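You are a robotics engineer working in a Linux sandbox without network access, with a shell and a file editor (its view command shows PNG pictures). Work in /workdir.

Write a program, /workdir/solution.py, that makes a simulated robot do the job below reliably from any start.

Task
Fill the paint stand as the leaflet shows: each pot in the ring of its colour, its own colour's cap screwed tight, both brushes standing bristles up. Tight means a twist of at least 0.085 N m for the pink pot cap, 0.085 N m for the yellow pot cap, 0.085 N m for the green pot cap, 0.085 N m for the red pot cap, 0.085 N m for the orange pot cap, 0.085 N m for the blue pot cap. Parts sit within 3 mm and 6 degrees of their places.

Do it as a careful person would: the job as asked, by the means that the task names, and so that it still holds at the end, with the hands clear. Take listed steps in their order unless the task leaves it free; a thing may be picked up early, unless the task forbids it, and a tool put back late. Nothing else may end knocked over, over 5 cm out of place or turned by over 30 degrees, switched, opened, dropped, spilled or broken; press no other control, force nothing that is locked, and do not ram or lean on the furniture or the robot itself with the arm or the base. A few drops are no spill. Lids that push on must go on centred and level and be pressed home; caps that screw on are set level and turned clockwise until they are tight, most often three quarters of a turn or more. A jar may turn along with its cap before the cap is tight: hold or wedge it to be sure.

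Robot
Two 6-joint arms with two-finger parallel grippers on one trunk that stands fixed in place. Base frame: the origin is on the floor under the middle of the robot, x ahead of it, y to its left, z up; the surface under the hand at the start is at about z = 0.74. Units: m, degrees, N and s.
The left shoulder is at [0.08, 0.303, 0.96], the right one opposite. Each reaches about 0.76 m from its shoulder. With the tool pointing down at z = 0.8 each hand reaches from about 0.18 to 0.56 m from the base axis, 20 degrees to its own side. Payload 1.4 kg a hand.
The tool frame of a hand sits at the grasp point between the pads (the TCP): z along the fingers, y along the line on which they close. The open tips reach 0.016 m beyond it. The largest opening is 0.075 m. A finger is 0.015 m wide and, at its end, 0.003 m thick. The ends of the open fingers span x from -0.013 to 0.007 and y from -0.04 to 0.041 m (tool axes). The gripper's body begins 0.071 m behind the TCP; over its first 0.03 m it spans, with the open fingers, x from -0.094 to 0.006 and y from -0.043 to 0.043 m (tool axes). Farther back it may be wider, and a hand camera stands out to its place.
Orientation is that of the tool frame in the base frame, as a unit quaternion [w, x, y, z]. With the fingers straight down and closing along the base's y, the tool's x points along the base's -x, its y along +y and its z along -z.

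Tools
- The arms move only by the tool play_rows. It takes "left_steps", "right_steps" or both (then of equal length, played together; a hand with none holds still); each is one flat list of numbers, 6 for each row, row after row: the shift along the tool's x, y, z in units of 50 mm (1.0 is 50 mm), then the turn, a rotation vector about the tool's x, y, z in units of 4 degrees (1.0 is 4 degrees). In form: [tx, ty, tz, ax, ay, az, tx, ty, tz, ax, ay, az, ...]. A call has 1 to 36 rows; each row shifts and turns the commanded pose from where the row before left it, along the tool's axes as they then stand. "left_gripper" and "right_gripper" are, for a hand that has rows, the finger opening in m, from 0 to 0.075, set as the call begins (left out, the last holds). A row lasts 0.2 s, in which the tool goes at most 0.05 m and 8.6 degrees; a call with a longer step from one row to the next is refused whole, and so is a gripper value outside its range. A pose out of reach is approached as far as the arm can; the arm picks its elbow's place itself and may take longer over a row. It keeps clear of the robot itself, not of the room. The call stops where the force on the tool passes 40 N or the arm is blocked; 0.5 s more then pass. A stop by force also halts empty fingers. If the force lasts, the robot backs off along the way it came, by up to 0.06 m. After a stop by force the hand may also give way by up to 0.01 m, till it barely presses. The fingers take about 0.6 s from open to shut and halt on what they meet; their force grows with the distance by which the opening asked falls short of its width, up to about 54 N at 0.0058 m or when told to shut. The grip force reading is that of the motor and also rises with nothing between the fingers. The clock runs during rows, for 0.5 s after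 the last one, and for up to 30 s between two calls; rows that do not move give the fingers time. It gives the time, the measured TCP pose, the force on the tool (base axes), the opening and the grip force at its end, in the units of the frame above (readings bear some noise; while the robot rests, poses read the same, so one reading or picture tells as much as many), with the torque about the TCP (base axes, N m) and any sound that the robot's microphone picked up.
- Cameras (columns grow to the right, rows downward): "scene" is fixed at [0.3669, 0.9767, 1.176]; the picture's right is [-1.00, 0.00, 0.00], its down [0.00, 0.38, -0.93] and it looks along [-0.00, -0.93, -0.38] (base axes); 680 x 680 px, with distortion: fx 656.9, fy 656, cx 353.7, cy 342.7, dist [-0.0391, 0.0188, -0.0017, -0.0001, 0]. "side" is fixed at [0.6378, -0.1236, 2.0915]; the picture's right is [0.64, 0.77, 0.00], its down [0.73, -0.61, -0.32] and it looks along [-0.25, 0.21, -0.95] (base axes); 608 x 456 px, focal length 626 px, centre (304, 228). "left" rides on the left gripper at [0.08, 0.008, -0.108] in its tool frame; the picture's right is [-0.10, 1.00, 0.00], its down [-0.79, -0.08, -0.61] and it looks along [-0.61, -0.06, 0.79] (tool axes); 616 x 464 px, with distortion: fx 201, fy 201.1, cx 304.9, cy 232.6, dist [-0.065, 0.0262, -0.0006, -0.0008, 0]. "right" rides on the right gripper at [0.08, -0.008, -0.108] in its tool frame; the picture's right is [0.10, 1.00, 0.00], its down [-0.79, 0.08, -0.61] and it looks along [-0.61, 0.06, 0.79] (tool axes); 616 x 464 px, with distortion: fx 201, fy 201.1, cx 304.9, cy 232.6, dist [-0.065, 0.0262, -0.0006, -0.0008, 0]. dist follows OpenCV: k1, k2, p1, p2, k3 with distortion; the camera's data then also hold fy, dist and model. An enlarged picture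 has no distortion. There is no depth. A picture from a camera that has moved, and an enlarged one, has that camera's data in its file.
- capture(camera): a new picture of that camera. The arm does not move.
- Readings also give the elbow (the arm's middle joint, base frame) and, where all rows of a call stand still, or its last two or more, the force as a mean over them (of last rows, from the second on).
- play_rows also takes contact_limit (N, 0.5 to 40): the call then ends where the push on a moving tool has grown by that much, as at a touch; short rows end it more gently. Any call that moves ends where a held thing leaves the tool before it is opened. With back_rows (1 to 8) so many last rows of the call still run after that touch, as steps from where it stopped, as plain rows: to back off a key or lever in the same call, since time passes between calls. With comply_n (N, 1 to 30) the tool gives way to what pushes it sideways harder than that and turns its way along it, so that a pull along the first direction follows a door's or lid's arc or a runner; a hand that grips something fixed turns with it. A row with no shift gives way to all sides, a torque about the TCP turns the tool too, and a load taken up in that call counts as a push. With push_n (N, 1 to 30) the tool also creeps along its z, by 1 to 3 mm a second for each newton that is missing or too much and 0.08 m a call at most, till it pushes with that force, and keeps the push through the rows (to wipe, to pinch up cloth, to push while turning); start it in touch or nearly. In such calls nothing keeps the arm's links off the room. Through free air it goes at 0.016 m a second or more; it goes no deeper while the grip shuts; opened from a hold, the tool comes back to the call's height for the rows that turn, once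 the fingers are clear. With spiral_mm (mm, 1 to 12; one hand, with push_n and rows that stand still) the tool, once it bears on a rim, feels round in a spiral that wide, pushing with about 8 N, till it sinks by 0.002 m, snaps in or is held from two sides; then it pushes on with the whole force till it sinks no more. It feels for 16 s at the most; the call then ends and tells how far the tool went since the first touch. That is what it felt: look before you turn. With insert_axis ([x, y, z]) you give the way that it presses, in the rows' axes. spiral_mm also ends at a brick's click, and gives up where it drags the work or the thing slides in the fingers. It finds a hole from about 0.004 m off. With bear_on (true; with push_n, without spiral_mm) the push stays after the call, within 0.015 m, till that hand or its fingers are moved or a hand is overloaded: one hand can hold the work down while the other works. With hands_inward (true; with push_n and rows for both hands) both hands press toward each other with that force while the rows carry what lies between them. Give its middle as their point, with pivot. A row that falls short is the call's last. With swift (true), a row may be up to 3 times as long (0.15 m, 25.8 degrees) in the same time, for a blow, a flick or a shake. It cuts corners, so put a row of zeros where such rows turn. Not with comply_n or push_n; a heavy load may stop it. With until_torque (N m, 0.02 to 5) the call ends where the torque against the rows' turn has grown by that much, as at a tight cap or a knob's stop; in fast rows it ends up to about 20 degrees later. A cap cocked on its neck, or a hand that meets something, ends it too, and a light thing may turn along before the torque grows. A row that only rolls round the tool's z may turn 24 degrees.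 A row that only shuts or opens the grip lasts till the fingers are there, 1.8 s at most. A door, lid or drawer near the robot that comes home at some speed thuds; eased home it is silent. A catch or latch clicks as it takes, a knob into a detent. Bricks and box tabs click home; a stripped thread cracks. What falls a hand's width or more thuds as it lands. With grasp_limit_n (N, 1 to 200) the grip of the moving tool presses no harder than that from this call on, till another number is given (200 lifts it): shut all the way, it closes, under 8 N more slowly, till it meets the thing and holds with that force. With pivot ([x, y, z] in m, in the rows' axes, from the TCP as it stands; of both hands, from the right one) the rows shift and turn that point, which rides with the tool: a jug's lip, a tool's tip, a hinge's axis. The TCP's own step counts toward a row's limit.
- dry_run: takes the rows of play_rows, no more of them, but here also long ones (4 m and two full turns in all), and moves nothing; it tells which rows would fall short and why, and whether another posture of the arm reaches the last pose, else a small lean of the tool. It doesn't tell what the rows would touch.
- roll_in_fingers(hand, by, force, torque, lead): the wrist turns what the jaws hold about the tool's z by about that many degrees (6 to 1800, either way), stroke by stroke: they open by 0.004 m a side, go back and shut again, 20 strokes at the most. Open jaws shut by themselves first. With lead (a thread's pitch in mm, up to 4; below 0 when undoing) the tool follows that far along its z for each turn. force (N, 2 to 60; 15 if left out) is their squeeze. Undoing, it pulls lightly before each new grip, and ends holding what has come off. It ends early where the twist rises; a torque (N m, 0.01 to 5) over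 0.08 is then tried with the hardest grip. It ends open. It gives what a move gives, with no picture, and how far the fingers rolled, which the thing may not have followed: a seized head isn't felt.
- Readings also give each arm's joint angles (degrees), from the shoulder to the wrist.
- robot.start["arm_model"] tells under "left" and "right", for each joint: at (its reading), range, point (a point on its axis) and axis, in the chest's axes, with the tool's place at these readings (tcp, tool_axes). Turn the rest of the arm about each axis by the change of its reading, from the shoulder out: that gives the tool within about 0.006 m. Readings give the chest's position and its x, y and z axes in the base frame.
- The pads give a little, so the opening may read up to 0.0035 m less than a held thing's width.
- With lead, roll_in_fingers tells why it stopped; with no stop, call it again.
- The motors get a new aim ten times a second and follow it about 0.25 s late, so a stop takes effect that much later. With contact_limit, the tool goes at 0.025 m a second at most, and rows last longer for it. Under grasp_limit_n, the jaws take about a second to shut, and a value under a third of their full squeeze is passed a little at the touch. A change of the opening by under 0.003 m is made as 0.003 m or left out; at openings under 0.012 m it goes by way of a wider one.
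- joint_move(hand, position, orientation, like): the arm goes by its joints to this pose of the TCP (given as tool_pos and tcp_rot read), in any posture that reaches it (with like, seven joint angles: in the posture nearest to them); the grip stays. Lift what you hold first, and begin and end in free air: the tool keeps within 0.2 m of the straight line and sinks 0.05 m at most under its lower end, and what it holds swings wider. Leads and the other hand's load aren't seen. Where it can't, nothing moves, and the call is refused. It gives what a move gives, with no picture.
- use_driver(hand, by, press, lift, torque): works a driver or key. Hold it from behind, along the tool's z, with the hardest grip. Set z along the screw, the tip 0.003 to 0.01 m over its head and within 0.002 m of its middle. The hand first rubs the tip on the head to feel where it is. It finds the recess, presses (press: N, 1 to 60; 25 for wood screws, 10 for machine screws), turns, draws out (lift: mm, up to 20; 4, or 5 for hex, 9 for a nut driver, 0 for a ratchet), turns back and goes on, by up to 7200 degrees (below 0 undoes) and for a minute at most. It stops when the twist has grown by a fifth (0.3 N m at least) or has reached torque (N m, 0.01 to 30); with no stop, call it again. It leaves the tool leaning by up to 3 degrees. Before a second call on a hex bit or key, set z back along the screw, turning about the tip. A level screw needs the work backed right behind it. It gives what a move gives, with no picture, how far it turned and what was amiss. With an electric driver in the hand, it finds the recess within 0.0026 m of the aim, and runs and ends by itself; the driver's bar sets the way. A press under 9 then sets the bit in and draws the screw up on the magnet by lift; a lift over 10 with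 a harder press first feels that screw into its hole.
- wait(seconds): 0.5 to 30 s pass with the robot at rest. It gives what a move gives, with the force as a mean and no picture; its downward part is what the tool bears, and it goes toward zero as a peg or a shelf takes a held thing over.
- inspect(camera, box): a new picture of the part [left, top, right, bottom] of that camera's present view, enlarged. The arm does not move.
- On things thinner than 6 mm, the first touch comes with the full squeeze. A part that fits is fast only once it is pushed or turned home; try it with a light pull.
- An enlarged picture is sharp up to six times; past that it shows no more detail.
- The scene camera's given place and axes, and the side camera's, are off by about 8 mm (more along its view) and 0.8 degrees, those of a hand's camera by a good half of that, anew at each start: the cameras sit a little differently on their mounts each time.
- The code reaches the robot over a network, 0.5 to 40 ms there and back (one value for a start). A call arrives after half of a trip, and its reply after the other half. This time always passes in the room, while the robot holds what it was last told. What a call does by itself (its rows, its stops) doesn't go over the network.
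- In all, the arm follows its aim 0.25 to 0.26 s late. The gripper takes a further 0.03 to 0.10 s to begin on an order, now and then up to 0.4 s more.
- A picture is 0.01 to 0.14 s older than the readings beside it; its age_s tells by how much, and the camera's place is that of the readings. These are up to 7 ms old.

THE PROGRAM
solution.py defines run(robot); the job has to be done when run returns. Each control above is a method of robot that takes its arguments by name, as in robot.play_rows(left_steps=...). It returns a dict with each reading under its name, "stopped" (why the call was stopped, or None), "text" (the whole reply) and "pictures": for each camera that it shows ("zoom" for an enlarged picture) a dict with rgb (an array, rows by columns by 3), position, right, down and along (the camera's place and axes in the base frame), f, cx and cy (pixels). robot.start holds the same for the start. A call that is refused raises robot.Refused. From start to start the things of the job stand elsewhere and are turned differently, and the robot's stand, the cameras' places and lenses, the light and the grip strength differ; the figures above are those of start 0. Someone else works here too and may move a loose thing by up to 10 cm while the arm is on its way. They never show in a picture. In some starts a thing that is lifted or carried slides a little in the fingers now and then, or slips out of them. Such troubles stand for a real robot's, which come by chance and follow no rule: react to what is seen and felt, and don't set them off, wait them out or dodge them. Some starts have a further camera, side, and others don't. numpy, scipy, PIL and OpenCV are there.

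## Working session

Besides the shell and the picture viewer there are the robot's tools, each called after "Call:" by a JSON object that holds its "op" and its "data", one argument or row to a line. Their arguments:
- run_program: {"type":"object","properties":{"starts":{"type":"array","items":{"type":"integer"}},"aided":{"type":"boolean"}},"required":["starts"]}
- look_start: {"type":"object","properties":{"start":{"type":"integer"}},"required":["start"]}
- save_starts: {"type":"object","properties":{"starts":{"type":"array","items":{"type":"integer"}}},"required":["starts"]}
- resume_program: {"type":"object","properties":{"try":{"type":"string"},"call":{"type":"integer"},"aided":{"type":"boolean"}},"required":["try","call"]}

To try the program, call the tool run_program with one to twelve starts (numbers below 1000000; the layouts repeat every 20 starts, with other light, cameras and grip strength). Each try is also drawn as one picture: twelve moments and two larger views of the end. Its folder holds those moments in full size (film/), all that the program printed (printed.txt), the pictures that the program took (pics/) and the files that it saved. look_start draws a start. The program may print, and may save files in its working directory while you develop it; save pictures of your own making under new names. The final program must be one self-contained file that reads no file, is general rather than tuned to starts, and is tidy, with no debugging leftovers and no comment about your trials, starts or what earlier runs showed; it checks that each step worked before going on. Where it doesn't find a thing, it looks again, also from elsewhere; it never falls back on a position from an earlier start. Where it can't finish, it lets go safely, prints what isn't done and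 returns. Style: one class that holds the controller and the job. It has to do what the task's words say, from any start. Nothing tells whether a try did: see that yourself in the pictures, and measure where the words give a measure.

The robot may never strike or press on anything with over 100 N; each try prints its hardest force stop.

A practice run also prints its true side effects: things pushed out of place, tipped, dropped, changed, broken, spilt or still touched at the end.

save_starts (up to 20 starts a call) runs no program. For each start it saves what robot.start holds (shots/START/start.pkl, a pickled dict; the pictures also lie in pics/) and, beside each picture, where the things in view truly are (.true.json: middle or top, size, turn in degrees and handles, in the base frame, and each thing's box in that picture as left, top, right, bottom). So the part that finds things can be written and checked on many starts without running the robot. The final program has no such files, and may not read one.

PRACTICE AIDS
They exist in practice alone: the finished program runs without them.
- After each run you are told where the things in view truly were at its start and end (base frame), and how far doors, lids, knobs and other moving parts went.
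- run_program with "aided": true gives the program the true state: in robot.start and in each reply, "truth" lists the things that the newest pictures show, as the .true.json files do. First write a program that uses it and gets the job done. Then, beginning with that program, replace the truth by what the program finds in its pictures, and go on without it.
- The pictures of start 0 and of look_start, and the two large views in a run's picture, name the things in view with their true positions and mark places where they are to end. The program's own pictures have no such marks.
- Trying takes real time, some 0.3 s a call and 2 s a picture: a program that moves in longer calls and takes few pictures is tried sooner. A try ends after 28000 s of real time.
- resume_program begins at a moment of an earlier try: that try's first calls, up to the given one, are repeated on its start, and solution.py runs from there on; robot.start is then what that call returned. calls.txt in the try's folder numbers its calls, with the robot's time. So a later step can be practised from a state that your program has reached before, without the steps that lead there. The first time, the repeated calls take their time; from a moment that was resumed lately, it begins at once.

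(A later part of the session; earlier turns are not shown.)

```bash
cd /workdir && cat src/30_parts.py src/40_control.py
```

```text
def paint_mask(rgb, cast, colour, strength=1.0):
    (low, high, least), tints = PAINTS[colour], chroma(rgb) - cast
    hue = np.arctan2(tints[..., 1], tints[..., 0]) / DEG
    return (hue > low) & (hue < high) & (norm(tints) > least * strength)


def plan_view(view, height, centre, half, step):
    """The picture laid flat on a level plane: the plane's points and their colours."""
    offsets = np.arange(-half, half, step)
    x, y = np.meshgrid(centre[0] + offsets, centre[1] + offsets)
    grid = np.stack([x, y, np.full_like(x, height)], -1)
    ahead = ((grid - view.p) @ view.R)[..., 2:] > 0.02
    return grid, sample(view, project(view, grid)) * ahead


def ring_mean(mask, inner, outer, step, weight=None):
    """For each pixel, the mean of a mask over a ring round it; weight is a function of the direction."""
    size = int(outer / step) + 1
    y, x = np.mgrid[-size:size + 1, -size:size + 1] * step
    band = (np.hypot(x, y) >= inner) & (np.hypot(x, y) <= outer)
    kernel = band / band.sum() * (weight(np.arctan2(y, x)) if weight else 1)
    return cv2.filter2D(mask.astype(np.float32), -1, kernel.astype(np.float32), borderType=cv2.BORDER_CONSTANT)


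def spot_upright(view, kind, colours, floor, centre, half):
    """For each colour, the best match for a pot or cap that stands at this height: score and foot."""
    step = 1.25 * MM
    grid, rgb = plan_view(view, floor + LENGTH[kind], centre, half + 0.02, step)
    away, whole = unit((grid - view.p)[..., :2]), ring_mean(rgb.max(-1) > 0, 0, 0.018, step) > 0.97
    level, plain = rgb.max(-1) / np.percentile(view.rgb[::4, ::4].max(-1), 80), norm(chroma(rgb) - view.cast) < 0.5
    black, glare, found = plain & (level < 0.45), plain & (level > 0.3), {}
    for colour in colours:
        paint = paint_mask(rgb, view.cast, colour, 1.5 if kind == "pot" else 0.9)
        if kind == "pot":
            # The mouth is all paint, or glare within paint; beyond it and beside it there is none.
            mouth = (ring_mean(paint, 0.0095, 0.0135, step) + ring_mean(paint | glare, 0, 0.0095, step)) / 2
            beyond = [ring_mean(paint, 0.016, 0.02, step, weight) for weight in (None, np.cos, np.sin)]
            score = mouth - beyond[0] - beyond[1] * away[..., 0] - beyond[2] * away[..., 1]
        else:
            # A coloured and white label in a black rim.
            label = np.minimum(ring_mean(paint, 0, 0.0115, step) / 0.35, 1) * ring_mean(~black, 0, 0.0105, step)
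            score = label * ring_mean(black, 0.0128, 0.015, step)
        peak = np.unravel_index((score * whole).argmax(), score.shape)
        found[colour] = (score[peak] * whole[peak], grid[peak] - LENGTH[kind] * UP)
    return found


def spot_brushes(view, height, centre, half):
    """The foot and axis of each brush that lies at this height."""
    step = 1.25 * MM
    grid, rgb = plan_view(view, height, centre, half, step)
    mask = cv2.morphologyEx(paint_mask(rgb, view.cast, "purple").astype(np.uint8), cv2.MORPH_OPEN, np.ones((3, 3)))
    count, labels = cv2.connectedComponents(mask)
    found = []
    for label in range(1, count):
        points = grid[labels == label]
        if not 700 < len(points) * (step / MM) ** 2 < 2500:
            continue
        middle = points.mean(0)
        axis, across = np.linalg.svd(points - middle, full_matrices=False)[2][:2]
        along = (points - middle) @ axis
        if not 0.07 < np.ptp(along) < 0.11 or np.ptp((points - middle) @ across) > 0.03:
            continue

        def stands_out(sign):
            """How clearly a ferrule and bristles show beyond this end of the handle."""
            line = middle + np.outer(sign * np.linspace(0.055, 0.085, 12), axis)
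            strips = sample(view, project(view, line + np.array([-0.013, 0, 0.013])[:, None, None] * across))
            contrast = norm(np.diff(np.log(strips + 8), axis=0)).min(0)
            return np.mean(contrast * (strips.max(-1) > 0).all(0))

        butt, tip = sorted((1, -1), key=stands_out)
        if stands_out(tip) > max(0.17, 1.5 * stands_out(butt)):
            found.append((middle - 0.044 * tip * axis, tip * axis))
    return found


def outline(kind, foot, axis):
    """A part's lines as seen from the origin: its frame, then rows of (point, tangent, outward, line)."""
    toward = unit(axis * (foot @ axis) - foot)
    frame = np.c_[toward, np.cross(axis, toward), axis]
    radius, low, high = np.array(SIDES[kind]) * MM
    grazing = np.arccos(min(radius / (-foot @ toward), 0.95))
    rows = []
    for index, (r, height, half) in enumerate(CIRCLES[kind]):
        spokes = circle(56)
        near = spokes[:, 0] > np.cos(grazing)
        spokes = spokes[{"whole": near | ~near, "far": ~near}.get(half, near)]
        outward = spokes * (half != "band") + UP * {"whole": 0, "near": -1}.get(half, 1)
        rows.append(np.c_[(r * spokes + height * UP) * MM, np.cross(UP, spokes), unit(outward), np.full(len(spokes), index)])
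    for side in (facing(grazing), facing(-grazing)):
        rows.append([np.r_[radius * side + height * UP, UP, side, -1]
                     for height in np.linspace(low, high, int((high - low) / (2 * MM)) + 2)])
    return frame, np.vstack(rows)


def edge_test(view, kind, colour, lines):
    """Tells from the colours inside and outside whether a step is one of these lines of a part."""
    line = lines[:, None]

    def fits(inside, outside):
        ratio = (inside.max(-1) + 6) / (outside.max(-1) + 6)
        plain_inside, plain_outside = (norm(chroma(rgb) - view.cast) < 0.5 for rgb in (inside, outside))
        if kind == "cap":
            return np.where(line == 0, (ratio > 1.3) & plain_outside, plain_inside & (ratio < 0.65))
        painted, bare = paint_mask(inside, view.cast, colour), ~paint_mask(outside, view.cast, colour)
        if kind == "brush":
            return painted & bare
        # A pot's lines: its rim, the coloured band on its label, and the lower end of its label or paint.
        change = chroma(inside) - chroma(outside)
        along, beside = along_hue(change, np.mean(PAINTS[colour][:2]))
        band = (along > np.maximum(0.2, beside)) & plain_outside & (ratio < 1.3)
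        lettering = (ratio > 1.5) | (ratio < 0.6) & (norm(change) < 0.1)
        return np.select([line == 1, line == 2], [band, ~lettering & (norm(inside - outside) > 10)],
                         (painted | (ratio < 0.5)) & bare)
    return fits


def match_lines(view, kind, colour, foot, axis, slack, lean, hidden, reaches):
    """Draws a part's lines onto the edges in a picture, looking less far round them at each pass.

    Gives the count of points that match (0 if the main lines do not), the foot and the axis."""
    guess, upright = (foot - view.p) @ view.R, axis @ view.R
    d, sideways = np.zeros(5), outline(kind, guess, upright)[0][:, :2]
    for reach in reaches:
        turn = rot(sideways @ d[3:])
        frame, rows = outline(kind, guess + d[:3], turn @ upright)
        rows = rows[rows[:, 2] >= hidden]
        points, tangents, outward = (rows[:, first:first + 3] @ frame.T for first in (0, 3, 6))
        uv, normals, density = outline_normals(view, guess + d[:3] + points, tangents, outward)
        sharpness = view.f[0] / norm(guess + d[:3] + points)
        gap = np.clip(0.7 * MM * np.maximum(density, 0.4 * sharpness), 1.2, 5)
        offset = find_edges(view, uv, normals, np.maximum(reach * sharpness, 1.5), gap, edge_test(view, kind, colour, rows[:, 9]))
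        seen = ~np.isnan(offset)
        if seen.sum() < 15:
            return 0, foot, axis
        model, found = points[seen] @ turn, (uv + offset[:, None] * normals)[seen]

        def misses(d):
            off = pixels(view, guess + d[:3] + model @ rot(sideways @ d[3:]).T) - found
            return (off * normals[seen]).sum(1) / sharpness[seen]

        def costs(d):
            relative = misses(d) / (0.22 * reach)
            return np.r_[0.35 * np.sign(relative) * np.sqrt(np.log1p(relative ** 2)), view.R @ d[:3] / slack, d[3:] / lean]

        d = least_squares(costs, d, x_scale=[MM, MM, MM, DEG, DEG]).x
    good = np.zeros(len(rows), bool)
    good[seen] = np.abs(misses(d)) < np.maximum(0.35 * MM, 0.8 / sharpness[seen])
    view.dbgs = getattr(view, "dbgs", []) + [(rows, uv, normals, offset, sharpness, good, seen, misses(d))]  #DBG
    shares = {line: good[rows[:, 9] == line].mean() for line in set(rows[:, 9])}
    sound = shares[-1 if kind == "brush" else 0] > 0.45 and (kind != "pot" or hidden or shares[1] + shares[2] > 0.4)
    return good.sum() * sound, view.p + view.R @ (guess + d[:3]), view.R @ rot(sideways @ d[3:]) @ upright


def fit_part(view, kind, colour, foot, axis, slack, lean, hidden=0.0):
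    """A part's foot and axis as a picture shows them, from a guess, or None.

    slack is how far the foot may be off along the base's axes, lean how far the axis may be,
    and hidden how deep the part stands in a hole."""
    reaches = np.array([10, 6, 3, 1.5, 0.8]) * MM
    fits = [match_lines(view, kind, colour, foot, axis, slack, lean, hidden, reaches[first:]) for first in (2, 1, 0)]
    count, foot, axis = max(fits, key=lambda fit: fit[0])
    return (foot, axis) if count else None

class PaintStandJob:
    """The controller of both arms and the job that it does."""

    def __init__(self, robot):
        self.robot = robot
        self.now = robot.start
        self.aim, self.mount, self.lens = {}, {}, {}
        for hand in HANDS:
            p, R = self.aim[hand] = read_pose(robot.start, hand)
            picture = robot.start["pictures"][hand]
            axes = Rotation.from_matrix(np.c_[picture["right"], picture["down"], picture["along"]]).as_matrix()
            self.mount[hand] = (R.T @ (picture["position"] - p), R.T @ axes)
            self.lens[hand] = make_view(picture, None, None, None)
        self.parts = [make_part(kind, colour, well) for kind in ("pot", "cap") for colour, well in WELLS.items()]
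        self.parts += [make_part("brush", "purple", hole) for hole in BRUSH_HOLES]
        self.stand_found = False
        self.approach = APPROACHES[0]
        self.cast = dict.fromkeys(HANDS, np.zeros(2))
        self.parked = dict.fromkeys(HANDS, False)
        self.pressing = dict.fromkeys(HANDS, NO_FORCE)
        # What is learnt from the rings: 18 errors of each arm, then the stand's x, y and turn.
        arm = np.r_[[0.5 * DEG] + [1.5 * DEG] * 5, [0, 0.1 * DEG, 0.3 * DEG, 0.3 * DEG, 0.3 * DEG, 0],
                    [4 * MM] * 3, DEG, DEG, 2 * DEG]
        self.state = np.zeros(39)
        self.doubt = np.diag(np.r_[arm, arm, STAND_DOUBT] ** 2)
        self.backlash = dict.fromkeys(HANDS, np.zeros(18))

    # ------------------------------------------------------------ where things are

    def errors(self, hand, state=None):
        first = 18 * HANDS.index(hand)
        return self.state[first:first + 18] + self.backlash[hand] if state is None else state[first:first + 18]

    def joints(self, hand):
        return read_joints(self.now, hand)

    def pose(self, hand):
        """The true place and axes of the fingers."""
        return bent_pose(hand, self.joints(hand), self.errors(hand))

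    def joints_for(self, hand, p, R, margin=1.5 * DEG):
        """The joint readings at which the fingers truly take this pose, or None."""
        read_p, read_R = p, R
        for _ in range(4):
            q = inverse(hand, read_p, read_R, -10 * DEG)
            if q is None:
                read_p = read_p + 0.01 * unit(BASE[hand] - read_p)
                continue
            true_p, true_R = bent_pose(hand, q, self.errors(hand))
            read_p, read_R = read_p + p - true_p, R @ true_R.T @ read_R
        return None if q is None else inverse(hand, read_p, read_R, margin)

    def stand(self, state=None):
        x, y, turn = (self.state if state is None else state)[36:]
        return np.array([x, y, STAND_Z]), rot_z(turn)

    def on_stand(self, spot, height=None):
        place, axes = self.stand()
        return place + axes @ (spot if height is None else np.r_[spot[:2], height])

    def in_stand_frame(self, point):
        place, axes = self.stand()
        return (point - place) @ axes

    def load(self, hand):
        return next((part for part in self.parts if part.hand == hand), None)

    def pot_of(self, cap):
        return next(part for part in self.parts if part.colour == cap.colour)

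    def held_pose(self, hand):
        """The true foot and axis of what a hand holds."""
        (p, R), part = self.pose(hand), self.load(hand)
        return p + R @ part.held_foot, R @ part.held_axis

    def held_grasp(self, part):
        return (PAD - part.held_foot) @ part.held_axis, np.arctan2(-part.held_axis[0], -part.held_axis[2])

    def carry_pose(self, part, foot, axis, heading):
        """The pose of the hand that brings the part in it to this foot and axis."""
        R = grasp_pose(foot, axis, *self.held_grasp(part), heading)[1]
        R = align(R @ part.held_axis, axis) @ R
        return foot - R @ part.held_foot, R

    def clearance(self, hand, p, R, opening, target=None):
        """How far the hand stays from all but its target; with no target, its load counts too."""
        balls, load = hand_balls(p, R, opening), self.load(hand)
        if load and not target:
            line = load.held_foot + np.outer(np.linspace(0.3 * RADIUS[load.kind], LENGTH[load.kind], 9), load.held_axis)
            balls = np.vstack([balls, np.c_[p + line @ R.T, np.full(9, RADIUS[load.kind])]])
        centres, radii, fingers = balls[:, :3], balls[:, 3], np.arange(len(balls)) < 2 * len(FINGER_BALLS)
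        gaps = [np.where(fingers & (target is not None), 1.0, centres[:, 2] - TRAY_RIM_Z - radii)]
        gaps.append(norm(np.maximum(centres[:, ::2] - [BEAM_X, BEAM_Z], 0)) - radii)
        if self.stand_found:
            local = self.in_stand_frame(centres)
            gap = norm(np.maximum(np.c_[np.abs(local[:, :2]) - STAND_HALF, local[:, 2]], 0)) - radii
            gaps.append(gap[~fingers | (local[:, 2] < 0)] if target else gap)
        for part in self.parts:
            near_target = target and part.colour == target.colour and part.done and part.kind == "pot"
            if part.foot is not None and not part.hand and part is not target and not near_target:
                gaps.append(distance_to_part(centres, part.kind, part.foot, part.axis) - radii)
        return np.concatenate(gaps).min()

    # ------------------------------------------------------------ moving

    def note(self, reply):
        """Takes in a reply's readings and checks that each hand still has its load."""
        self.now = reply
        for part in self.parts:
            if part.hand and reply[part.hand + "_width"] < RADIUS[part.kind]:
                part.hand = part.foot = None
                raise Setback(f"the {part.name} slipped out of the fingers")

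    def play(self, hand, path):
        """Plays joint positions, one a row, and keeps track of the commanded pose."""
        (p, R), rows, aims = self.aim[hand], [], []
        for q in path:
            next_p, next_R = forward(hand, q)[:2]
            parts = int(max(norm(next_p - p) / 0.045, norm(rotvec(R.T @ next_R)) / (8 * DEG))) + 1
            for left in range(parts, 0, -1):
                shift = np.round(R.T @ (next_p - p) / left, 4)
                turn = np.round(rotvec(R.T @ next_R) / DEG / left, 2)
                p, R = p + R @ shift, R @ rot(turn * DEG)
                rows.append(np.r_[shift / 0.05, turn / 4])
                aims.append((p, R))
        for first in range(0, len(rows), 36):
            reply = self.robot.play_rows(**{hand + "_steps": np.ravel(rows[first:first + 36]).tolist()})
            self.aim[hand] = read_pose(reply, hand) if reply["stopped"] else aims[:first + 36][-1]
            self.note(reply)
            if reply["stopped"]:
                self.note(self.robot.wait(seconds=1.5))
                return False
        return True

    def follow(self, hand, path, forces=None):
        """Follows joint positions. Each moving joint is led by what friction holds it back,
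        and by what its spring needs to press with the given force."""
        here, led = self.joints(hand), []
        aimed = inverse(hand, *self.aim[hand], -10 * DEG)
        lead = np.clip(0 if aimed is None else aimed - here, -JOINT_LAG, JOINT_LAG)
        for q, force in zip(path, forces or [NO_FORCE] * len(path)):
            moving = np.abs(q - here) > 0.08 * DEG
            lead = np.where(moving, np.sign(q - here) * JOINT_LAG, lead * 0.5)
            here = np.where(moving, q, here)
            led.append(q + lead + jacobian(hand, q, PAD)[:3].T @ force / STIFFNESS)
        self.pressing[hand] = NO_FORCE
        arrived = self.play(hand, led + led[-1:] * 2)
        self.pressing[hand] = force * arrived
        return arrived

    def move(self, hand, stops, speed=0.05):
        """Goes straight from stop to stop. A stop is a true pose and the force to press with there."""
        (p, R), force, path, forces = self.pose(hand), self.pressing[hand], [self.joints(hand)], []
        for next_p, next_R, next_force in stops:
            turn = rotvec(next_R @ R.T)
            count = max(norm(next_p - p) / (0.2 * speed), norm(turn) / (6 * DEG), norm(next_force - force) / 4, 1)
            for share in np.linspace(0, 1, int(np.ceil(count)) + 1)[1:]:
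                q = self.joints_for(hand, p + (next_p - p) * share, rot(turn * share) @ R)
                if q is None:
                    raise Setback(f"the {hand} hand cannot reach {np.round(next_p, 3)}")
                rows = int(np.abs(q - path[-1])[:3].max() / (4 * DEG)) + 1
                path += list(np.linspace(path[-1], q, rows + 1)[1:])
                forces += [force + (next_force - force) * share] * rows
            p, R, force = next_p, next_R, next_force
        return self.follow(hand, path[1:], forces)

    def shift(self, hand, way):
        p, R = self.pose(hand)
        self.move(hand, [(p + way, R, NO_FORCE)])

    def carry(self, part, feet, heading, axis=UP, speed=0.05):
        self.move(part.hand, [(*self.carry_pose(part, foot, axis, heading), NO_FORCE) for foot in feet], speed)

    def above(self, hand, p, R, height):
        """The joints for a pose raised to this height, and drawn toward an easy one if it must be."""
        toward = bearing(hand, p)
        easy, turn = BASE[hand] + 0.35 * facing(toward), rotvec(tool(toward, 30 * DEG) @ R.T)
        for share in np.arange(0, 1, 0.05):
            q = self.joints_for(hand, np.r_[(p + share * (easy - p))[:2], max(p[2], height)], rot(share * turn) @ R)
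            if q is not None and (q[2] > LEAST_ELBOW or p[2] >= height):
                return q
        return None

    def travel(self, hand, p, R):
        """Goes to a true pose over everything on the table, no higher than is needed."""
        if not self.parked[other(hand)] and not self.load(other(hand)):
            self.park(other(hand))
        self.cross(hand, p, R)

    def cross(self, hand, p, R):
        self.backlash[hand] = np.zeros(18)
        here, goal, best = self.joints(hand), self.joints_for(hand, p, R), (-0.008, None)

        def gap(path):
            return min([self.clearance(hand, *bent_pose(hand, q, self.errors(hand)), self.now[hand + "_width"])
                        for q in path] + [0.018])

        for height in np.arange(0.83, 1.1, 0.025):
            up, over = self.above(hand, *self.pose(hand), height), self.above(hand, p, R, height)
            if goal is None or up is None or over is None or best[0] > -MM:
                break
            legs = [joint_steps(hand, *ends) for ends in ((here, up), (up, over), (over, goal))]
            margin = min(gap(legs[0]) - gap([here]), gap([up] + legs[1]) - 0.018, gap(legs[2]) - gap([goal]))
            best = max(best, (margin, sum(legs, []) or [goal]), key=lambda way: way[0])
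        if best[1] is None:
            raise Setback(f"the {hand} hand has no free way to {np.round(p, 3)}")
        self.parked[hand] = False
        if not self.follow(hand, best[1]):
            raise Setback(f"the {hand} hand met something on its way")

    def park(self, hand):
        """Takes a hand out to its own side, with its load upright."""
        outward, load = np.sign(BASE[hand][1]) * 45 * DEG, self.load(hand)
        tilt = np.clip(self.held_grasp(load)[1] if load else 15 * DEG, 0, 60 * DEG)
        self.cross(hand, BASE[hand] + (0.27 + 0.2 * np.sin(tilt)) * facing(outward), tool(outward, tilt))
        self.parked[hand] = True

    def grip(self, hand, opening, force=200):
        rows = 3 if opening else 6
        self.note(self.robot.play_rows(**{hand + "_steps": [0.0] * 6 * rows, hand + "_gripper": opening},
                                       grasp_limit_n=force))
        return self.now[hand + "_width"]

    # ------------------------------------------------------------ looking

    def camera(self, hand):
        (p, R), (offset, axes) = self.pose(hand), self.mount[hand]
        return p + R @ offset, R @ axes

    def look(self, hand, points=None, margin=12):
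        """A picture from a hand's camera, enlarged round these points if some are given."""
        p, R = self.camera(hand)
        if points is None:
            return make_view(self.robot.capture(camera=hand)["pictures"][hand], p, R, self.cast[hand])
        size = np.array(self.lens[hand].rgb.shape[1::-1])
        uv = np.clip(pixels(self.lens[hand], (np.array(points) - p) @ R), 0, size)
        share = np.clip(((np.ptp(uv, axis=0) + 2 * margin) / size).max(), 1 / 5.5, 0.7)
        corner = np.clip((uv.min(0) + uv.max(0) - share * size) / 2, 0, size * (1 - share))
        box = [int(v) for v in np.r_[corner, corner + share * size]]
        return make_view(self.robot.inspect(camera=hand, box=box)["pictures"]["zoom"], p, R, self.cast[hand])

    def find_fingertips(self, hand):
        """Finds where the camera truly sits, from the fingertips at several openings."""
        tips = []
        for opening in (0.075, 0.055, 0.035, 0.02):
            width = self.grip(hand, opening)
            p, R = self.pose(hand)
            corners = [TIP_CORNER * [1, side, 1] + [0, side * width / 2, 0] for side in (-1, 1)]
            view = self.look(hand, [p + R @ corner for corner in corners], 22)
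            for corner in corners:
                guess, behind = project(view, p + np.array([corner, corner - [0, 0, 0.01]]) @ R.T)
                found = find_tip(view, guess, unit(guess - behind))
                if found is not None:
                    tips.append((view, corner, found))
        offset, axes = self.mount[hand]

        def misses(d):
            return np.ravel([(pixels(view, (corner - offset - d[:3]) @ axes @ rot_z(d[3])) - found) * 145 / view.f[0]
                             for view, corner, found in tips])

        if len(tips) < 6:
            return False
        fit = least_squares(misses, np.zeros(4), loss="soft_l1", f_scale=0.1, x_scale=[MM, MM, MM, DEG])
        fit = least_squares(misses, fit.x, loss="cauchy", f_scale=0.2, x_scale=[MM, MM, MM, DEG])
        print("TIPS", hand, fit.x / [MM, MM, MM, DEG], np.round(fit.fun, 2))  #DBG
        if np.sum(norm(fit.fun.reshape(-1, 2)) < 0.4) < 6 or norm(fit.x[:3]) > 0.03:
            return False
        self.mount[hand] = (offset + fit.x[:3], axes @ rot_z(fit.x[3]))
        return True

    def learn(self, hand, view, rough):
        """Fits the rings in a view and refines the arm's errors and the stand's place."""
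        fit = fit_stand(view, *self.stand(), rough)
        if fit is None:
            print("unseen", end="\n" if rough else " ")  #DBG
            return False
        seen_R, seen_t, information = fit
        q, (offset, axes), first = self.joints(hand), self.mount[hand], 18 * HANDS.index(hand)

        def misses(state):
            (p, R), (place, turn) = bent_pose(hand, q, self.errors(hand, state)), self.stand(state)
            return np.r_[rotvec((R @ axes).T @ turn @ seen_R.T), (R @ axes).T @ (place - p - R @ offset) - seen_t]

        state = self.state
        for _ in range(3):
            miss = misses(state)
            slopes = np.array([(misses(state + 1e-6 * e) - miss) / 1e-6 for e in np.eye(39)]).T
            slack = slopes[:, first:first + 18] * BACKLASH
            spread = slopes @ self.doubt @ slopes.T + slack @ slack.T + 4 * np.linalg.inv(information)
            surprise = miss + slopes @ (self.state - state)
            weighted = np.linalg.solve(spread, surprise)
            state = self.state - self.doubt @ slopes.T @ weighted
        print("LEARN", hand, int(rough), np.round(surprise[:3] / DEG, 2), np.round(surprise[3:] / MM, 1), round(surprise @ weighted, 1), np.round(state[36:] * [1, 1, 1 / DEG], 4))  #DBG
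        if surprise @ weighted > 150:
            return False
        self.state, self.backlash[hand] = state, -BACKLASH * (slack.T @ weighted)
        self.doubt = self.doubt - self.doubt @ slopes.T @ np.linalg.solve(spread, slopes @ self.doubt)
        self.doubt[36:, 36:] += np.diag(STAND_CREEP ** 2)
        self.cast[hand] = 0.7 * view.cast + 0.3 * (wood_chroma(view.rgb[view.rgb.max(-1) < 245], view.cast) - WOOD)
        for part in self.parts:
            if part.spot is not None:
                part.foot = self.on_stand(part.spot)
        return True

    def sight(self, hand, spot=(0, 0), rough=False):
        """Looks at the rings and holes round a spot, to know just where this hand is over the stand."""
        corners = [self.on_stand((0.6 * spot[0] + x, y), 0) for x in (-0.09, 0.09) for y in (-0.06, 0.06)]
        view = self.look(hand, corners)
        print("SIGHT", self.robot.n, end=" ")  #DBG
        return self.learn(hand, view, rough) or self.learn(hand, view, not rough)

    def check_stand(self, hand, spot=(0, 0)):
        if not self.sight(hand, spot):
            self.stand_found = False
            raise Setback("the stand is not seen where it was")

    def measure(self, hand, part, foot, axis, slack, lean=2 * DEG):
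        """The foot and axis of a part that is expected here, from an enlarged picture, or None."""
        view = self.look(hand, [foot, foot + axis * LENGTH[part.kind]], 36)
        hidden = 0.0 if part.spot is None else -part.spot[2]
        found = fit_part(view, part.kind, part.colour, foot, axis, np.array(slack) * MM, lean, hidden)
        print("MEASURE", self.robot.n, part.name, slack, None if found is None else (np.round((found[0] - foot) / MM, 1), round(np.arccos(min(1, found[1] @ axis)) / DEG, 1)))  #DBG
        return found

    def measure_held(self, part, resting_z=None):
        """Sees how a part sits in the fingers. Where it rests on something, its height is known."""
        foot, axis = self.held_pose(part.hand)
        if resting_z is None:
            found = self.measure(part.hand, part, foot, axis, (5, 5, 5), part.lean)
        else:
            found = self.measure(part.hand, part, np.r_[foot[:2], resting_z], axis, (3, 3, 0.05))
        if found is not None:
            p, R = self.pose(part.hand)
            part.held_foot, part.held_axis = (found[0] - p) @ R, found[1] @ R
        return found is not None
```

```bash
cd /workdir && cat src/50_plan.py
```

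```text
    # ------------------------------------------------------------ finding

    def lookouts(self, hand):
        """Takes a hand from one place with a wide view to the next, and gives its heading at each."""
        for radius, turn, tilt in LOOKOUTS:
            heading = -np.sign(BASE[hand][1]) * turn * DEG
            self.travel(hand, BASE[hand] + radius * facing(heading) - 0.02 * UP, tool(heading, tilt * DEG))
            yield heading

    def find_stand(self):
        """Looks round till the stand's rings are seen, and then at them with each free hand from several sides."""
        free = [hand for hand in HANDS if not self.load(hand)]
        state, doubt = self.state, block_diag(self.doubt[:36, :36], np.diag(STAND_DOUBT ** 2))
        for hand in HANDS:
            if not self.parked[hand]:
                self.park(hand)
        for hand in free:
            for _ in self.lookouts(hand):
                score, place = spot_stand(self.look(hand))
                print("STAND", hand, score, place)  #DBG
                if score > 1.2:
                    self.state, self.doubt = np.r_[state[:36], place], doubt
                    self.stand_found = self.sight(hand, rough=True)
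                    if self.stand_found and all(map(self.study_stand, sorted(free, key=lambda each: each != hand))):
                        return
                    self.state, self.stand_found = state, False
        raise Setback("the stand is not found")

    def study_stand(self, hand):
        seen, toward = 0, bearing(hand, self.stand()[0])
        for turn, tilt, height in ((0, 15, 0.13), (45, 25, 0.1), (-45, 25, 0.1), (0, 38, 0.1), (20, 5, 0.12)):
            R = tool(toward + turn * DEG, tilt * DEG)
            for back in np.arange(0.03, 0.3, 0.01):
                p = self.on_stand((0, 0), height) - back * facing(toward)
                if self.joints_for(hand, p, R, 24 * DEG) is not None:
                    self.travel(hand, p, R)
                    seen += self.sight(hand, rough=True)
                    break
        return seen >= 2

    def notice(self, hand, centre, half):
        """Notes the loose parts that an enlarged picture of a place shows, and gives them."""
        view, noticed = self.look(hand, centre + half * circle(8)), []
        loose = [part for part in self.parts if not part.hand and part.spot is None]
        over_stand = (np.abs(self.in_stand_frame(centre)[:2]) < STAND_HALF + half).all()
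        matches = []
        for kind, floor in product(("pot", "cap"), (TRAY_Z, STAND_Z)[:1 + over_stand]):
            parts = [part for part in loose if part.kind == kind]
            found = spot_upright(view, kind, [part.colour for part in parts], floor, centre, half)
            matches += [(*found[part.colour], part) for part in parts]
        for score, foot, part in sorted(matches, key=lambda match: -match[0]):
            on_top = (np.abs(self.in_stand_frame(foot)[:2]) < STAND_HALF).all()
            alone = all(seen is not part and norm(seen.foot - foot) > 0.025 for seen in noticed)
            if score > 0.6 and alone and on_top == (foot[2] > TRAY_RIM_Z):
                if fit_part(view, part.kind, part.colour, foot, UP, ROUGHLY * MM, 2 * DEG):
                    part.foot, part.axis = foot, UP
                    noticed.append(part)
        brushes = [part for part in loose if part.kind == "brush"]
        found = spot_brushes(view, BRUSH_REST_Z, centre, half + 0.05)
        ways = [[0.03 if part.foot is None else norm(part.foot - foot) for part in brushes] for foot, _ in found]
        for row, column in zip(*linear_sum_assignment(np.reshape(ways, (len(found), len(brushes))))):
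            brushes[column].foot, brushes[column].axis = found[row]
            noticed.append(brushes[column])
        print("NOTICE", self.robot.n, hand, [part.name for part in noticed])  #DBG
        return noticed

    def search(self, hand, parts):
        """Looks round with a hand till the places of these parts are known."""
        for heading in self.lookouts(hand):
            ahead = np.r_[self.pose(hand)[0][:2], TRAY_Z] + 0.02 * facing(heading)
            for aside in (0, 0.14, -0.14):
                self.notice(hand, ahead + aside * facing(heading + np.pi / 2), 0.12)
                if all(part.foot is not None for part in parts):
                    return True
        return False

    # ------------------------------------------------------------ planning

    def stance(self, hand, part, foot, axis, grasp, swing=0.0):
        """The cheapest way to stand at a part with this grasp (height, tilt): cost and heading.

        swing is how far the hand has to turn to either side there."""
        toward = bearing(hand, foot)
        headings = toward + np.arange(-80, 81, 10) * DEG if axis[2] > 0.7 else [np.arctan2(axis[1], axis[0])]
        best, (liked, tilt) = (np.inf, None), self.approach + [toward, 0]
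        for heading in sorted(headings, key=lambda h: abs(h - liked)):
            cost = abs(grasp[1] - tilt) / (12 * DEG) + abs(wrap(heading - liked)) / (40 * DEG)
            if cost > best[0]:
                break
            elbow, gap = np.inf, np.inf
            if norm(foot - self.on_stand(part.home)) < 0.01:
                marks = self.marks_in_view(hand, *grasp_pose(foot + HOVER, axis, *grasp, heading))
                cost += (np.inf, 4, 2, 0)[min(marks, 3)]
            for turn, lift in ((0, 0), (0, 0.03), (0, 0.06)) + (((swing, 0), (-swing, 0)) if swing else ()):
                room = self.room(hand, part, *grasp_pose(foot + lift * UP, axis, *grasp, heading + turn))
                elbow, gap = np.minimum((elbow, gap), room)
                if gap <= 0:
                    break
            else:
                cost += max(58 * DEG - elbow, 0) / (8 * DEG) + max(0.014 - gap, 0) / (3 * MM)
                best = (cost, heading) if cost < best[0] else best
        return best

    def marks_in_view(self, hand, p, R):
        """How many of the stand's rings and holes a hand has to steer by in this pose."""
        (offset, axes), lens = self.mount[hand], self.lens[hand]
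        marks = np.array([self.on_stand(mark, 0) for mark in (*WELLS.values(), *BRUSH_HOLES)])
        uv = pixels(lens, (marks - p - R @ offset) @ R @ axes)
        return (np.abs(uv - lens.centre) < lens.centre - 15).all(1).sum()

    def room(self, hand, part, p, R):
        """The elbow's bend and the open hand's clearance in a pose at a part; zeros if it is out of reach."""
        q = self.joints_for(hand, p, R, 8 * DEG)
        if q is None or q[2] < LEAST_ELBOW or (p + R @ self.mount[hand][0])[0] < BEAM_X + 0.01:
            return 0.0, 0.0
        return q[2], self.clearance(hand, p, R, OPENING[part.kind], part)

    def stances(self, part, foot, axis, choice, swing=0.0):
        """Cost and heading for each hand and grasp that can work on a part at this place."""
        found = {(hand, grasp): self.stance(hand, part, foot, axis, grasp, swing) for hand in HANDS for grasp in choice}
        return {way: stance for way, stance in found.items() if stance[1] is not None}

    def home_stances(self, part, choice):
        return self.stances(part, self.on_stand(part.home), UP, choice, 15 * DEG * (part.kind == "cap"))

    def best_stance(self, part, choice, swing=0.0):
        """The best hand, grasp and heading to work on a part in its place."""
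        ways = self.stances(part, self.on_stand(part.spot), UP, choice, swing)
        if not ways:
            raise Setback(f"no hand reaches the {part.name}")
        (hand, grasp), (_, heading) = min(ways.items(), key=lambda way: way[1])
        return hand, grasp, heading

    def route(self, part):
        """The cheapest hand, grasp and heading to take a part with, and the stages on its way home:
        a corner of the stand to set a pot or cap down on, or the grasps that a brush is passed on to."""
        puts = self.home_stances(part, grasps(part.kind))
        takes = self.stances(part, part.foot, part.axis, grasps(part.kind))
        routes = [(takes[way][0] + puts[way][0], way, takes[way][1], []) for way in takes if way in puts]
        if part.kind == "brush":
            choice = [(height, tilt * DEG) for height in (HANDLE_GRIP, FERRULE_GRIP) for tilt in range(80, 116, 5)]
            for (hand, grasp), (cost, heading) in self.stances(part, part.foot, part.axis, choice).items():
                between = [] if grasp[0] == HANDLE_GRIP else [(HANDLE_GRIP, 90 * DEG)]
                routes += [(cost + puts[way][0] + 3 + 3 * len(between), (hand, grasp), heading, between + [way[1]])
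                           for way in puts if (way[0] == hand) == bool(between)]
        elif not any(route[0] < 5 for route in routes) and part.foot[2] < STAND_Z - 0.012:
            for corner in FREE_CORNERS:
                stops = self.stances(part, self.on_stand(corner, 0), UP, grasps(part.kind))
                onward = min([stops[way][0] + puts[way][0] for way in stops if way in puts], default=np.inf)
                routes += [(max(takes[way][0] + stops[way][0], onward) + 3, way, takes[way][1], [corner])
                           for way in takes if way in stops and onward < np.inf]
        if not routes:
            raise Setback(f"no hand can bring the {part.name} to its place")
        cost, (hand, grasp), heading, onward = min(routes, key=lambda route: route[0])
        print("ROUTE", part.name, round(cost, 1), hand, round(grasp[0], 3), round(grasp[1] / DEG), round(heading / DEG), onward)  #DBG
        return hand, grasp, heading, onward

    def heading_at(self, part, foot, swing=0.0):
        """The best heading to bring a held part to this place with."""
        heading = self.stance(part.hand, part, foot, UP, self.held_grasp(part), swing)[1]
        if heading is None:
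            raise Setback(f"the {part.hand} hand cannot bring the {part.name} to {np.round(foot, 3)}")
        return heading
```

```bash
cd /workdir && cat src/60_job.py src/90_run.py
```

```text
    # ------------------------------------------------------------ taking and putting

    def take(self, part):
        """Goes over a part, looks again and, if it is still there, takes it."""
        expected, (hand, grasp, heading, part.onward) = part.foot, self.route(part)
        p, R = grasp_pose(part.foot, part.axis, *grasp, heading)
        self.travel(hand, p + 0.075 * UP, R)
        self.grip(hand, OPENING[part.kind])
        middle = part.foot + 0.05 * part.axis * [1, 1, 0]
        if not any(seen is part for half in (0.075, 0.14) for seen in self.notice(hand, middle, half)):
            if self.measure(hand, part, part.foot, part.axis, ROUGHLY) is None:
                part.foot = None
                raise Setback(f"the {part.name} is not where it was")
        room = self.room(hand, part, *grasp_pose(part.foot, part.axis, *grasp, heading))[1]
        if norm(part.foot - expected) < 0.015 and room > 0:
            self.close_in(part, hand, grasp, heading, UP, (0.04 if part.kind == "pot" else 0.028, 0))
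            part.origin = part.foot
            self.clasp(part, hand)
            self.shift(hand, 0.045 * UP)
            if not self.measure_held(part):
                raise Setback(f"the {part.name} is not seen well in the fingers")

    def close_in(self, part, hand, grasp, heading, way, distances):
        """Brings the open fingers round a part in steps, measuring its place before each."""
        for distance in distances:
            found = self.measure(hand, part, part.foot, part.axis, ROUGHLY, part.lean)
            if found is None:
                raise Setback(f"the {part.name} is not seen well")
            part.foot = found[0]
            if part.kind == "brush":
                part.axis = found[1]
                heading = heading if part.hand else np.arctan2(part.axis[1], part.axis[0])
            p, R = grasp_pose(part.foot, part.axis, *grasp, heading)
            self.move(hand, [(p + distance * way, R, NO_FORCE)])
        print("AT", self.robot.n, np.round((self.pose(hand)[0] - p) @ R / MM, 1))  #DBG

    def clasp(self, part, hand):
        """Shuts the fingers on a part and checks its width."""
        width = self.grip(hand, 0, GRIP_FORCE)
        print("CLASP", self.robot.n, part.name, width)  #DBG
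        if not -3.5 * MM < width - 2 * RADIUS[part.kind] < 1.5 * MM:
            self.grip(hand, OPENING[part.kind])
            raise Setback(f"the fingers did not shut on the {part.name}")
        p, R = self.pose(hand)
        part.hand, part.held_foot, part.held_axis = hand, (part.foot - p) @ R, part.axis @ R
        part.held_foot[1] = part.held_axis[1] = 0
        part.lean = (12 if part.kind == "brush" else 3) * DEG

    def let_go(self, part):
        """Opens the fingers and raises them; gives the hand."""
        hand = part.hand
        (part.foot, part.axis), part.hand = self.held_pose(hand), None
        if part.axis[2] > 0.9:
            part.axis = UP
        self.grip(hand, OPENING[part.kind])
        self.shift(hand, 0.045 * UP)
        return hand

    def set_down(self, part, corner):
        """Stands a pot or cap on a free corner of the stand, to be taken anew."""
        heading = self.heading_at(part, self.on_stand(corner, 0))
        self.travel(part.hand, *self.carry_pose(part, self.on_stand(corner, 0.035), UP, heading))
        self.check_stand(part.hand)
        self.measure_held(part)
        self.carry(part, [self.on_stand(corner, -0.004)], heading)
        self.let_go(part)

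    def put_aside(self, part):
        """Sets a part that cannot be brought home down on a place from which something was taken."""
        hand, lying = part.hand, part.kind == "brush"
        for foot in [each.origin for each in [part] + self.parts if each.origin is not None]:
            foot = np.r_[foot[:2], max(foot[2], TRAY_Z + lying * RADIUS[part.kind])]
            axis = facing(bearing(hand, foot)) if lying else UP
            heading = self.stance(hand, part, foot, axis, self.held_grasp(part))[1]
            if heading is not None:
                self.travel(hand, *self.carry_pose(part, foot + 0.04 * UP, axis, heading))
                self.carry(part, [foot], heading, axis)
                self.let_go(part)
                return
        raise Setback(f"there is no free place for the {part.name}")

    def insert(self, part):
        """Puts a pot into its well or a brush into its hole, and checks that it stands there."""
        hand, heading = part.hand, self.heading_at(part, self.on_stand(part.home))

        def depth():
            return STAND_Z - self.held_pose(hand)[0][2]

        p, R = self.carry_pose(part, self.on_stand(part.home) + HOVER, UP, heading)
        short = p - 0.13 * facing(heading) + 0.025 * UP
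        if self.marks_in_view(hand, p, R) < 3 and self.room(hand, part, short, R)[1] > 0:
            self.travel(hand, short, R)
            self.sight(hand, part.home)
        self.travel(hand, *self.carry_pose(part, self.on_stand(part.home) + HOVER, UP, heading))
        self.check_stand(hand, part.home)
        self.measure_held(part)
        for attempt, beyond in enumerate(np.outer([0, 0, 1.5, -1.5, 3, -3], MM * facing(heading))):
            self.carry(part, [self.on_stand(part.home, 0.012)], heading)
            self.sight(hand, part.home)
            if not attempt:
                self.measure_held(part)
            self.carry(part, [self.on_stand(part.home, height) + beyond for height in (0.003, -0.012)], heading, speed=0.02)
            print("INSERT", self.robot.n, np.round((self.held_pose(hand)[0] - self.on_stand(part.home)) / MM, 1))  #DBG
            if depth() < 0.006:
                self.sight(hand, part.home)
                self.measure_held(part, STAND_Z)
                continue
            seated = self.carry_pose(part, self.on_stand(part.home) + beyond, UP, heading)
            self.move(hand, [(*seated, force * -UP) for force in (0, 3, 3, 1)])
            print("SEATED", self.robot.n, np.round((self.held_pose(hand)[0] - self.on_stand(part.home)) / MM, 1))  #DBG
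            if depth() > -0.66 * part.home[2]:
                part.spot = part.home
                return self.confirm(part, self.let_go(part))
        self.carry(part, [self.on_stand(part.home, 0.02)], heading)
        raise Setback(f"the {part.name} does not go in")

    def examine(self, part, hand):
        """Looks at a part that was put in its place, and gives how far it stands above its seat."""
        self.check_stand(hand, part.home)
        found = self.measure(hand, part, self.on_stand(part.spot), UP, (1.2, 1.2, 5))
        if found is None:
            part.misses += 1
            if part.misses % 3 == 0:
                part.spot = part.foot = None
            raise Setback(f"the {part.name} is not seen in its place")
        offset = self.in_stand_frame(found[0]) - part.home
        print("EXAMINE", self.robot.n, part.name, np.round(offset / MM, 1), round(np.arccos(found[1][2]) / DEG, 1))  #DBG
        if norm(offset[:2]) > 4 * MM or offset[2] > 6.5 * MM or found[1][2] < np.cos(6 * DEG):
            part.spot, part.foot = None, found[0]
            raise Setback(f"the {part.name} does not stand in its place")
        part.spot = np.r_[part.home[:2] + offset[:2], part.spot[2]]
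        return offset[2]

    def confirm(self, part, hand=None):
        """Checks that a part is home, with a hand that is over it or else from a new side."""
        if hand is None:
            hand, grasp, heading = self.best_stance(part, grasps(part.kind))
            self.travel(hand, *grasp_pose(self.on_stand(part.home) + 0.045 * UP, UP, *grasp, heading))
        if self.examine(part, hand) > 2 * MM and part.kind == "cap":
            part.tight = False
            raise Setback(f"the {part.name} is not screwed down")
        part.done = True

    # ------------------------------------------------------------ caps

    def start_cap(self, cap):
        """Hooks a cap's low edge over the neck, then slides and levels it till it sinks onto the thread."""
        hand, heading = cap.hand, self.heading_at(cap, self.on_stand(cap.home), 15 * DEG)
        pot, low = self.pot_of(cap), -facing(heading)
        leaning, first = rot(np.cross(UP, low) * HOOK_TILT) @ UP, heading + 15 * DEG
        self.travel(hand, *self.carry_pose(cap, self.on_stand(pot.spot, RIM + 0.035), leaning, first))
        aim = HOOK_OFFSET * low
        for _ in range(6):
            self.check_stand(hand)
            found = self.measure(hand, pot, pot.foot, UP, (1.5, 1.5, 0.2), DEG)
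            if found is not None:
                pot.spot = np.r_[self.in_stand_frame(found[0])[:2], pot.home[2]]
            self.measure_held(cap)
            self.carry(cap, [self.on_stand(pot.spot, RIM + 0.012) + aim], first, leaning)
            self.sight(hand)
            rim = self.on_stand(pot.spot, RIM)
            self.carry(cap, [rim + aim + lift * UP for lift in (0.003, -0.005)], first, leaning, 0.02)
            self.sight(hand)
            rim = self.on_stand(pot.spot, RIM)
            self.measure_held(cap, rim[2])
            offset = self.held_pose(hand)[0] - rim
            print("TOUCH", self.robot.n, np.round(offset @ rot_z(heading) / MM, 1), self.rel(cap, heading), round(self.held_grasp(cap)[1] / DEG))  #DBG
            aim = aim + np.clip(0.6 * (HOOK_OFFSET * low - offset), -MM, MM) * [1, 1, 0]
            stops = [(offset, leaning, 0, 0), (0 * low, leaning, 15, 1.5), (-0.003 * UP, UP, 25, 0.5), (-0.006 * UP, UP, 30, 0)]
            self.move(hand, [(*self.carry_pose(cap, rim + way, axis, first - turn * DEG), -4 * UP - push * low)
                             for way, axis, turn, push in stops], 0.01)
            print("READ", np.round((self.held_pose(hand)[0] - rim) @ rot_z(heading) / MM, 1))  #DBG
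            self.sight(hand)
            print("HOOK", self.robot.n, np.round((self.held_pose(hand)[0] - rim) @ rot_z(heading) / MM, 1), self.rel(cap, heading))  #DBG
            if self.held_pose(hand)[0][2] < rim[2] - 3.5 * MM:
                self.move(hand, [(*self.pose(hand), -UP)])
                cap.spot = np.r_[pot.spot[:2], THREAD_START]
                return self.let_go(cap)
            self.carry(cap, [rim + 0.004 * UP], heading)
            self.carry(cap, [rim + 0.035 * UP], first, leaning)
        raise Setback(f"the {cap.name} does not sink onto its neck")

    def turn_range(self, hand, cap, grasp, heading):
        """The headings between which the hand can turn a cap, from the leftmost to the rightmost."""
        ends = []
        for side in (1, -1):
            end = heading + side * 25 * DEG
            for turn in heading + side * np.arange(30, 51, 5) * DEG:
                if self.room(hand, cap, *grasp_pose(cap.foot, UP, *grasp, turn))[1] < 0.005:
                    break
                end = turn
            ends.append(end)
        return ends

    def stroke(self, hand, stops):
        """Grips a cap and turns it while it wedges the pot in its well. Gives the twist at the end."""
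        if abs(self.grip(hand, 0) - 2 * RADIUS["cap"] + MM) > 2 * MM:
            self.grip(hand, OPENING["cap"])
            raise Setback("the fingers did not shut on the cap")
        force = -PRESS_FORCE * UP + WEDGE_FORCE * facing(bearing(hand, stops[0][0]))
        arrived = self.move(hand, [(p, R, force) for p, R in stops])
        twist = self.now[hand + "_torque"][2]
        print("STROKE", self.robot.n, self.now[hand + "_width"], self.now[hand + "_contact_force"], self.now[hand + "_torque"], end=" ")  #DBG
        if arrived:
            self.move(hand, [(*stops[-1], -UP)])
        self.grip(hand, OPENING["cap"])
        if not arrived:
            raise Setback("the hand was stopped while it turned the cap")
        return twist

    def screw(self, cap):
        """Turns a cap down in strokes, till two have ended with the twist of a tight cap."""
        hand, grasp, heading = self.best_stance(cap, [(0.006, tilt) for _, tilt in grasps("cap")], 25 * DEG)
        first, last = self.turn_range(hand, cap, grasp, heading)

        def arc(start, end, lift=0.0):
            turns = np.linspace(start, end, int(abs(end - start) / (6 * DEG)) + 2)
            return [grasp_pose(self.on_stand(cap.spot) + lift * UP, UP, *grasp, turn) for turn in turns]

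        def swing(start, end, lift=0.0):
            self.move(hand, [(*stop, NO_FORCE) for stop in arc(start, end, lift)])

        self.travel(hand, *arc(heading, heading, 0.033)[0])
        self.grip(hand, OPENING["cap"])
        self.examine(cap, hand)
        print("ON", self.robot.n, hand, round(grasp[1] / DEG), round((first - last) / DEG), self.dbg(hand, cap))  #DBG
        # The hand learns both ends of its swing above the cap before it comes down round it.
        for start, end, lift in ((heading, last, 0.025), (last, first, 0.025), (first, first, 0)):
            swing(start, end, lift)
            self.sight(hand)
        twists = []
        while not cap.tight and len(twists) * (first - last) < MOST_TURN:
            swing(last if twists else first, first)
            twists.append(self.stroke(hand, arc(first, last)))
            print()  #DBG
            cap.spot[2] = max(cap.spot[2] - (first - last) / (2 * np.pi) * PITCH, SEAT["cap"])
            cap.tight = len(twists) * (first - last) > LEAST_TURN and sorted(twists)[-2] > TIGHT + ROLL_FRICTION
        swing(last, heading)
        self.shift(hand, 0.035 * UP)
        if not cap.tight:
            raise Setback(f"the {cap.name} does not get tight")
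        self.confirm(cap, hand)
        print("OFF", self.dbg(hand, cap))  #DBG

    # ------------------------------------------------------------ brushes

    def meeting(self, brush, grasp):
        """Where a brush is best passed on to this grasp: its foot and axis, and each hand's heading."""
        ways = ((brush.hand, self.held_grasp(brush)), (other(brush.hand), grasp))

        def unpack(v):
            return np.array([0.36, 0, 0.96]) + 0.15 * v[:3], unit(np.r_[v[3:5], 1]), v[5:] - np.sign([BASE[hand][1] for hand, _ in ways]) * 1.4

        def cost(v):
            foot, axis, headings = unpack(v)
            margins, balls = [(foot[2] - 0.9) * 10 + 0.4, (foot[0] - 0.3) * 10 + 0.4], []
            for (hand, way), heading in zip(ways, headings):
                p, R = grasp_pose(foot, axis, *way, heading)
                balls.append(hand_balls(p, R, OPENING["brush"]))
                for q in (inverse(hand, p - back * R[:, 2], R, -np.pi) for back in (0, 0.07)):
                    margins += [-2] if q is None else [*(q - JOINT_RANGE[:, 0]), *(JOINT_RANGE[:, 1] - q), q[2] - 0.6]
            a, b = balls[0][:, None], balls[1]
            margins.append((norm(a[..., :3] - b[:, :3]) - a[..., 3] - b[:, 3]).min() * 20)
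            return np.exp(-8 * np.array(margins)).sum() + 0.01 * v @ v

        best = minimize(cost, np.zeros(7), method="Powell", options={"xtol": 0.02, "ftol": 0.01})
        print("MEET", best.fun, unpack(best.x))  #DBG
        return unpack(best.x)

    def hand_over(self, brush, grasp):
        """Passes a brush to the other hand in the air."""
        giver, taker = brush.hand, other(brush.hand)
        foot, axis, headings = self.meeting(brush, grasp)
        self.travel(giver, *self.carry_pose(brush, foot, axis, headings[0]))
        self.measure_held(brush)
        brush.foot, brush.axis = self.held_pose(giver)
        p, R = grasp_pose(brush.foot, brush.axis, *grasp, headings[1])
        self.grip(taker, OPENING["brush"])
        self.travel(taker, p - 0.07 * R[:, 2], R)
        self.close_in(brush, taker, grasp, headings[1], -R[:, 2], (0.03, 0))
        self.clasp(brush, taker)
        brush.onward.pop(0)
        self.grip(giver, OPENING["brush"])
        self.shift(giver, -0.07 * self.pose(giver)[1][:, 2])
        self.park(giver)
        self.measure_held(brush)

    # ------------------------------------------------------------ the job

    def advance(self, part):
        """Takes the next step with a part."""
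        if not self.stand_found:
            self.find_stand()
        elif part.spot is not None:
            (self.confirm if part.tight else self.screw)(part)
        elif part.foot is None:
            if not any(self.search(hand, [part]) for hand in self.finders(part)):
                raise Setback(f"the {part.name} is not found")
        elif not part.hand:
            self.take(part)
        elif part.onward:
            (self.hand_over if part.kind == "brush" else self.set_down)(part, part.onward[0])
        else:
            (self.start_cap if part.kind == "cap" else self.insert)(part)

    def attempt(self, step, *arguments):
        """Takes a step and tells whether it went without a setback."""
        try:
            step(*arguments)
        except (Setback, ValueError, self.robot.Refused) as trouble:
            print(f"Setback: {trouble}")
            self.on_setback(trouble)  #DBG
            return False
        return True

    def complete(self, part):
        """Works on a part till it is in its place, with another approach after each setback."""
        setbacks = 0
        for _ in range(40):
            self.approach = APPROACHES[setbacks % len(APPROACHES)]
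            setbacks += not self.attempt(self.advance, part)
            if part.done or setbacks > 13:
                break
        if part.hand:
            self.attempt(self.put_aside, part)
        return part.done

    def finders(self, part):
        return HANDS if part.kind == "pot" else HANDS[::-1]

    def prepare(self):
        """Learns where the cameras, the stand and the parts are."""
        for hand in HANDS:
            self.park(hand)
        for hand in HANDS:
            if not self.find_fingertips(hand):
                any(self.find_fingertips(hand) for _ in self.lookouts(hand))
        self.find_stand()
        for hand in HANDS:
            self.search(hand, [part for part in self.parts if self.finders(part)[0] == hand])

    def work(self):
        """Does the job, takes the hands away and says what is not done."""
        for _ in range(3):
            if self.attempt(self.prepare):
                break
        for part in self.parts:
            if self.stand_found and (part.kind != "cap" or self.pot_of(part).done):
                self.complete(part)
        for hand in HANDS:
            self.attempt(self.park, hand)
        undone = [part.name for part in self.parts if not part.done]
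        print(f"Not done: {', '.join(undone)}." if undone else "The paint stand is filled.")


def run(robot):
    PaintStandJob(robot).work()
```

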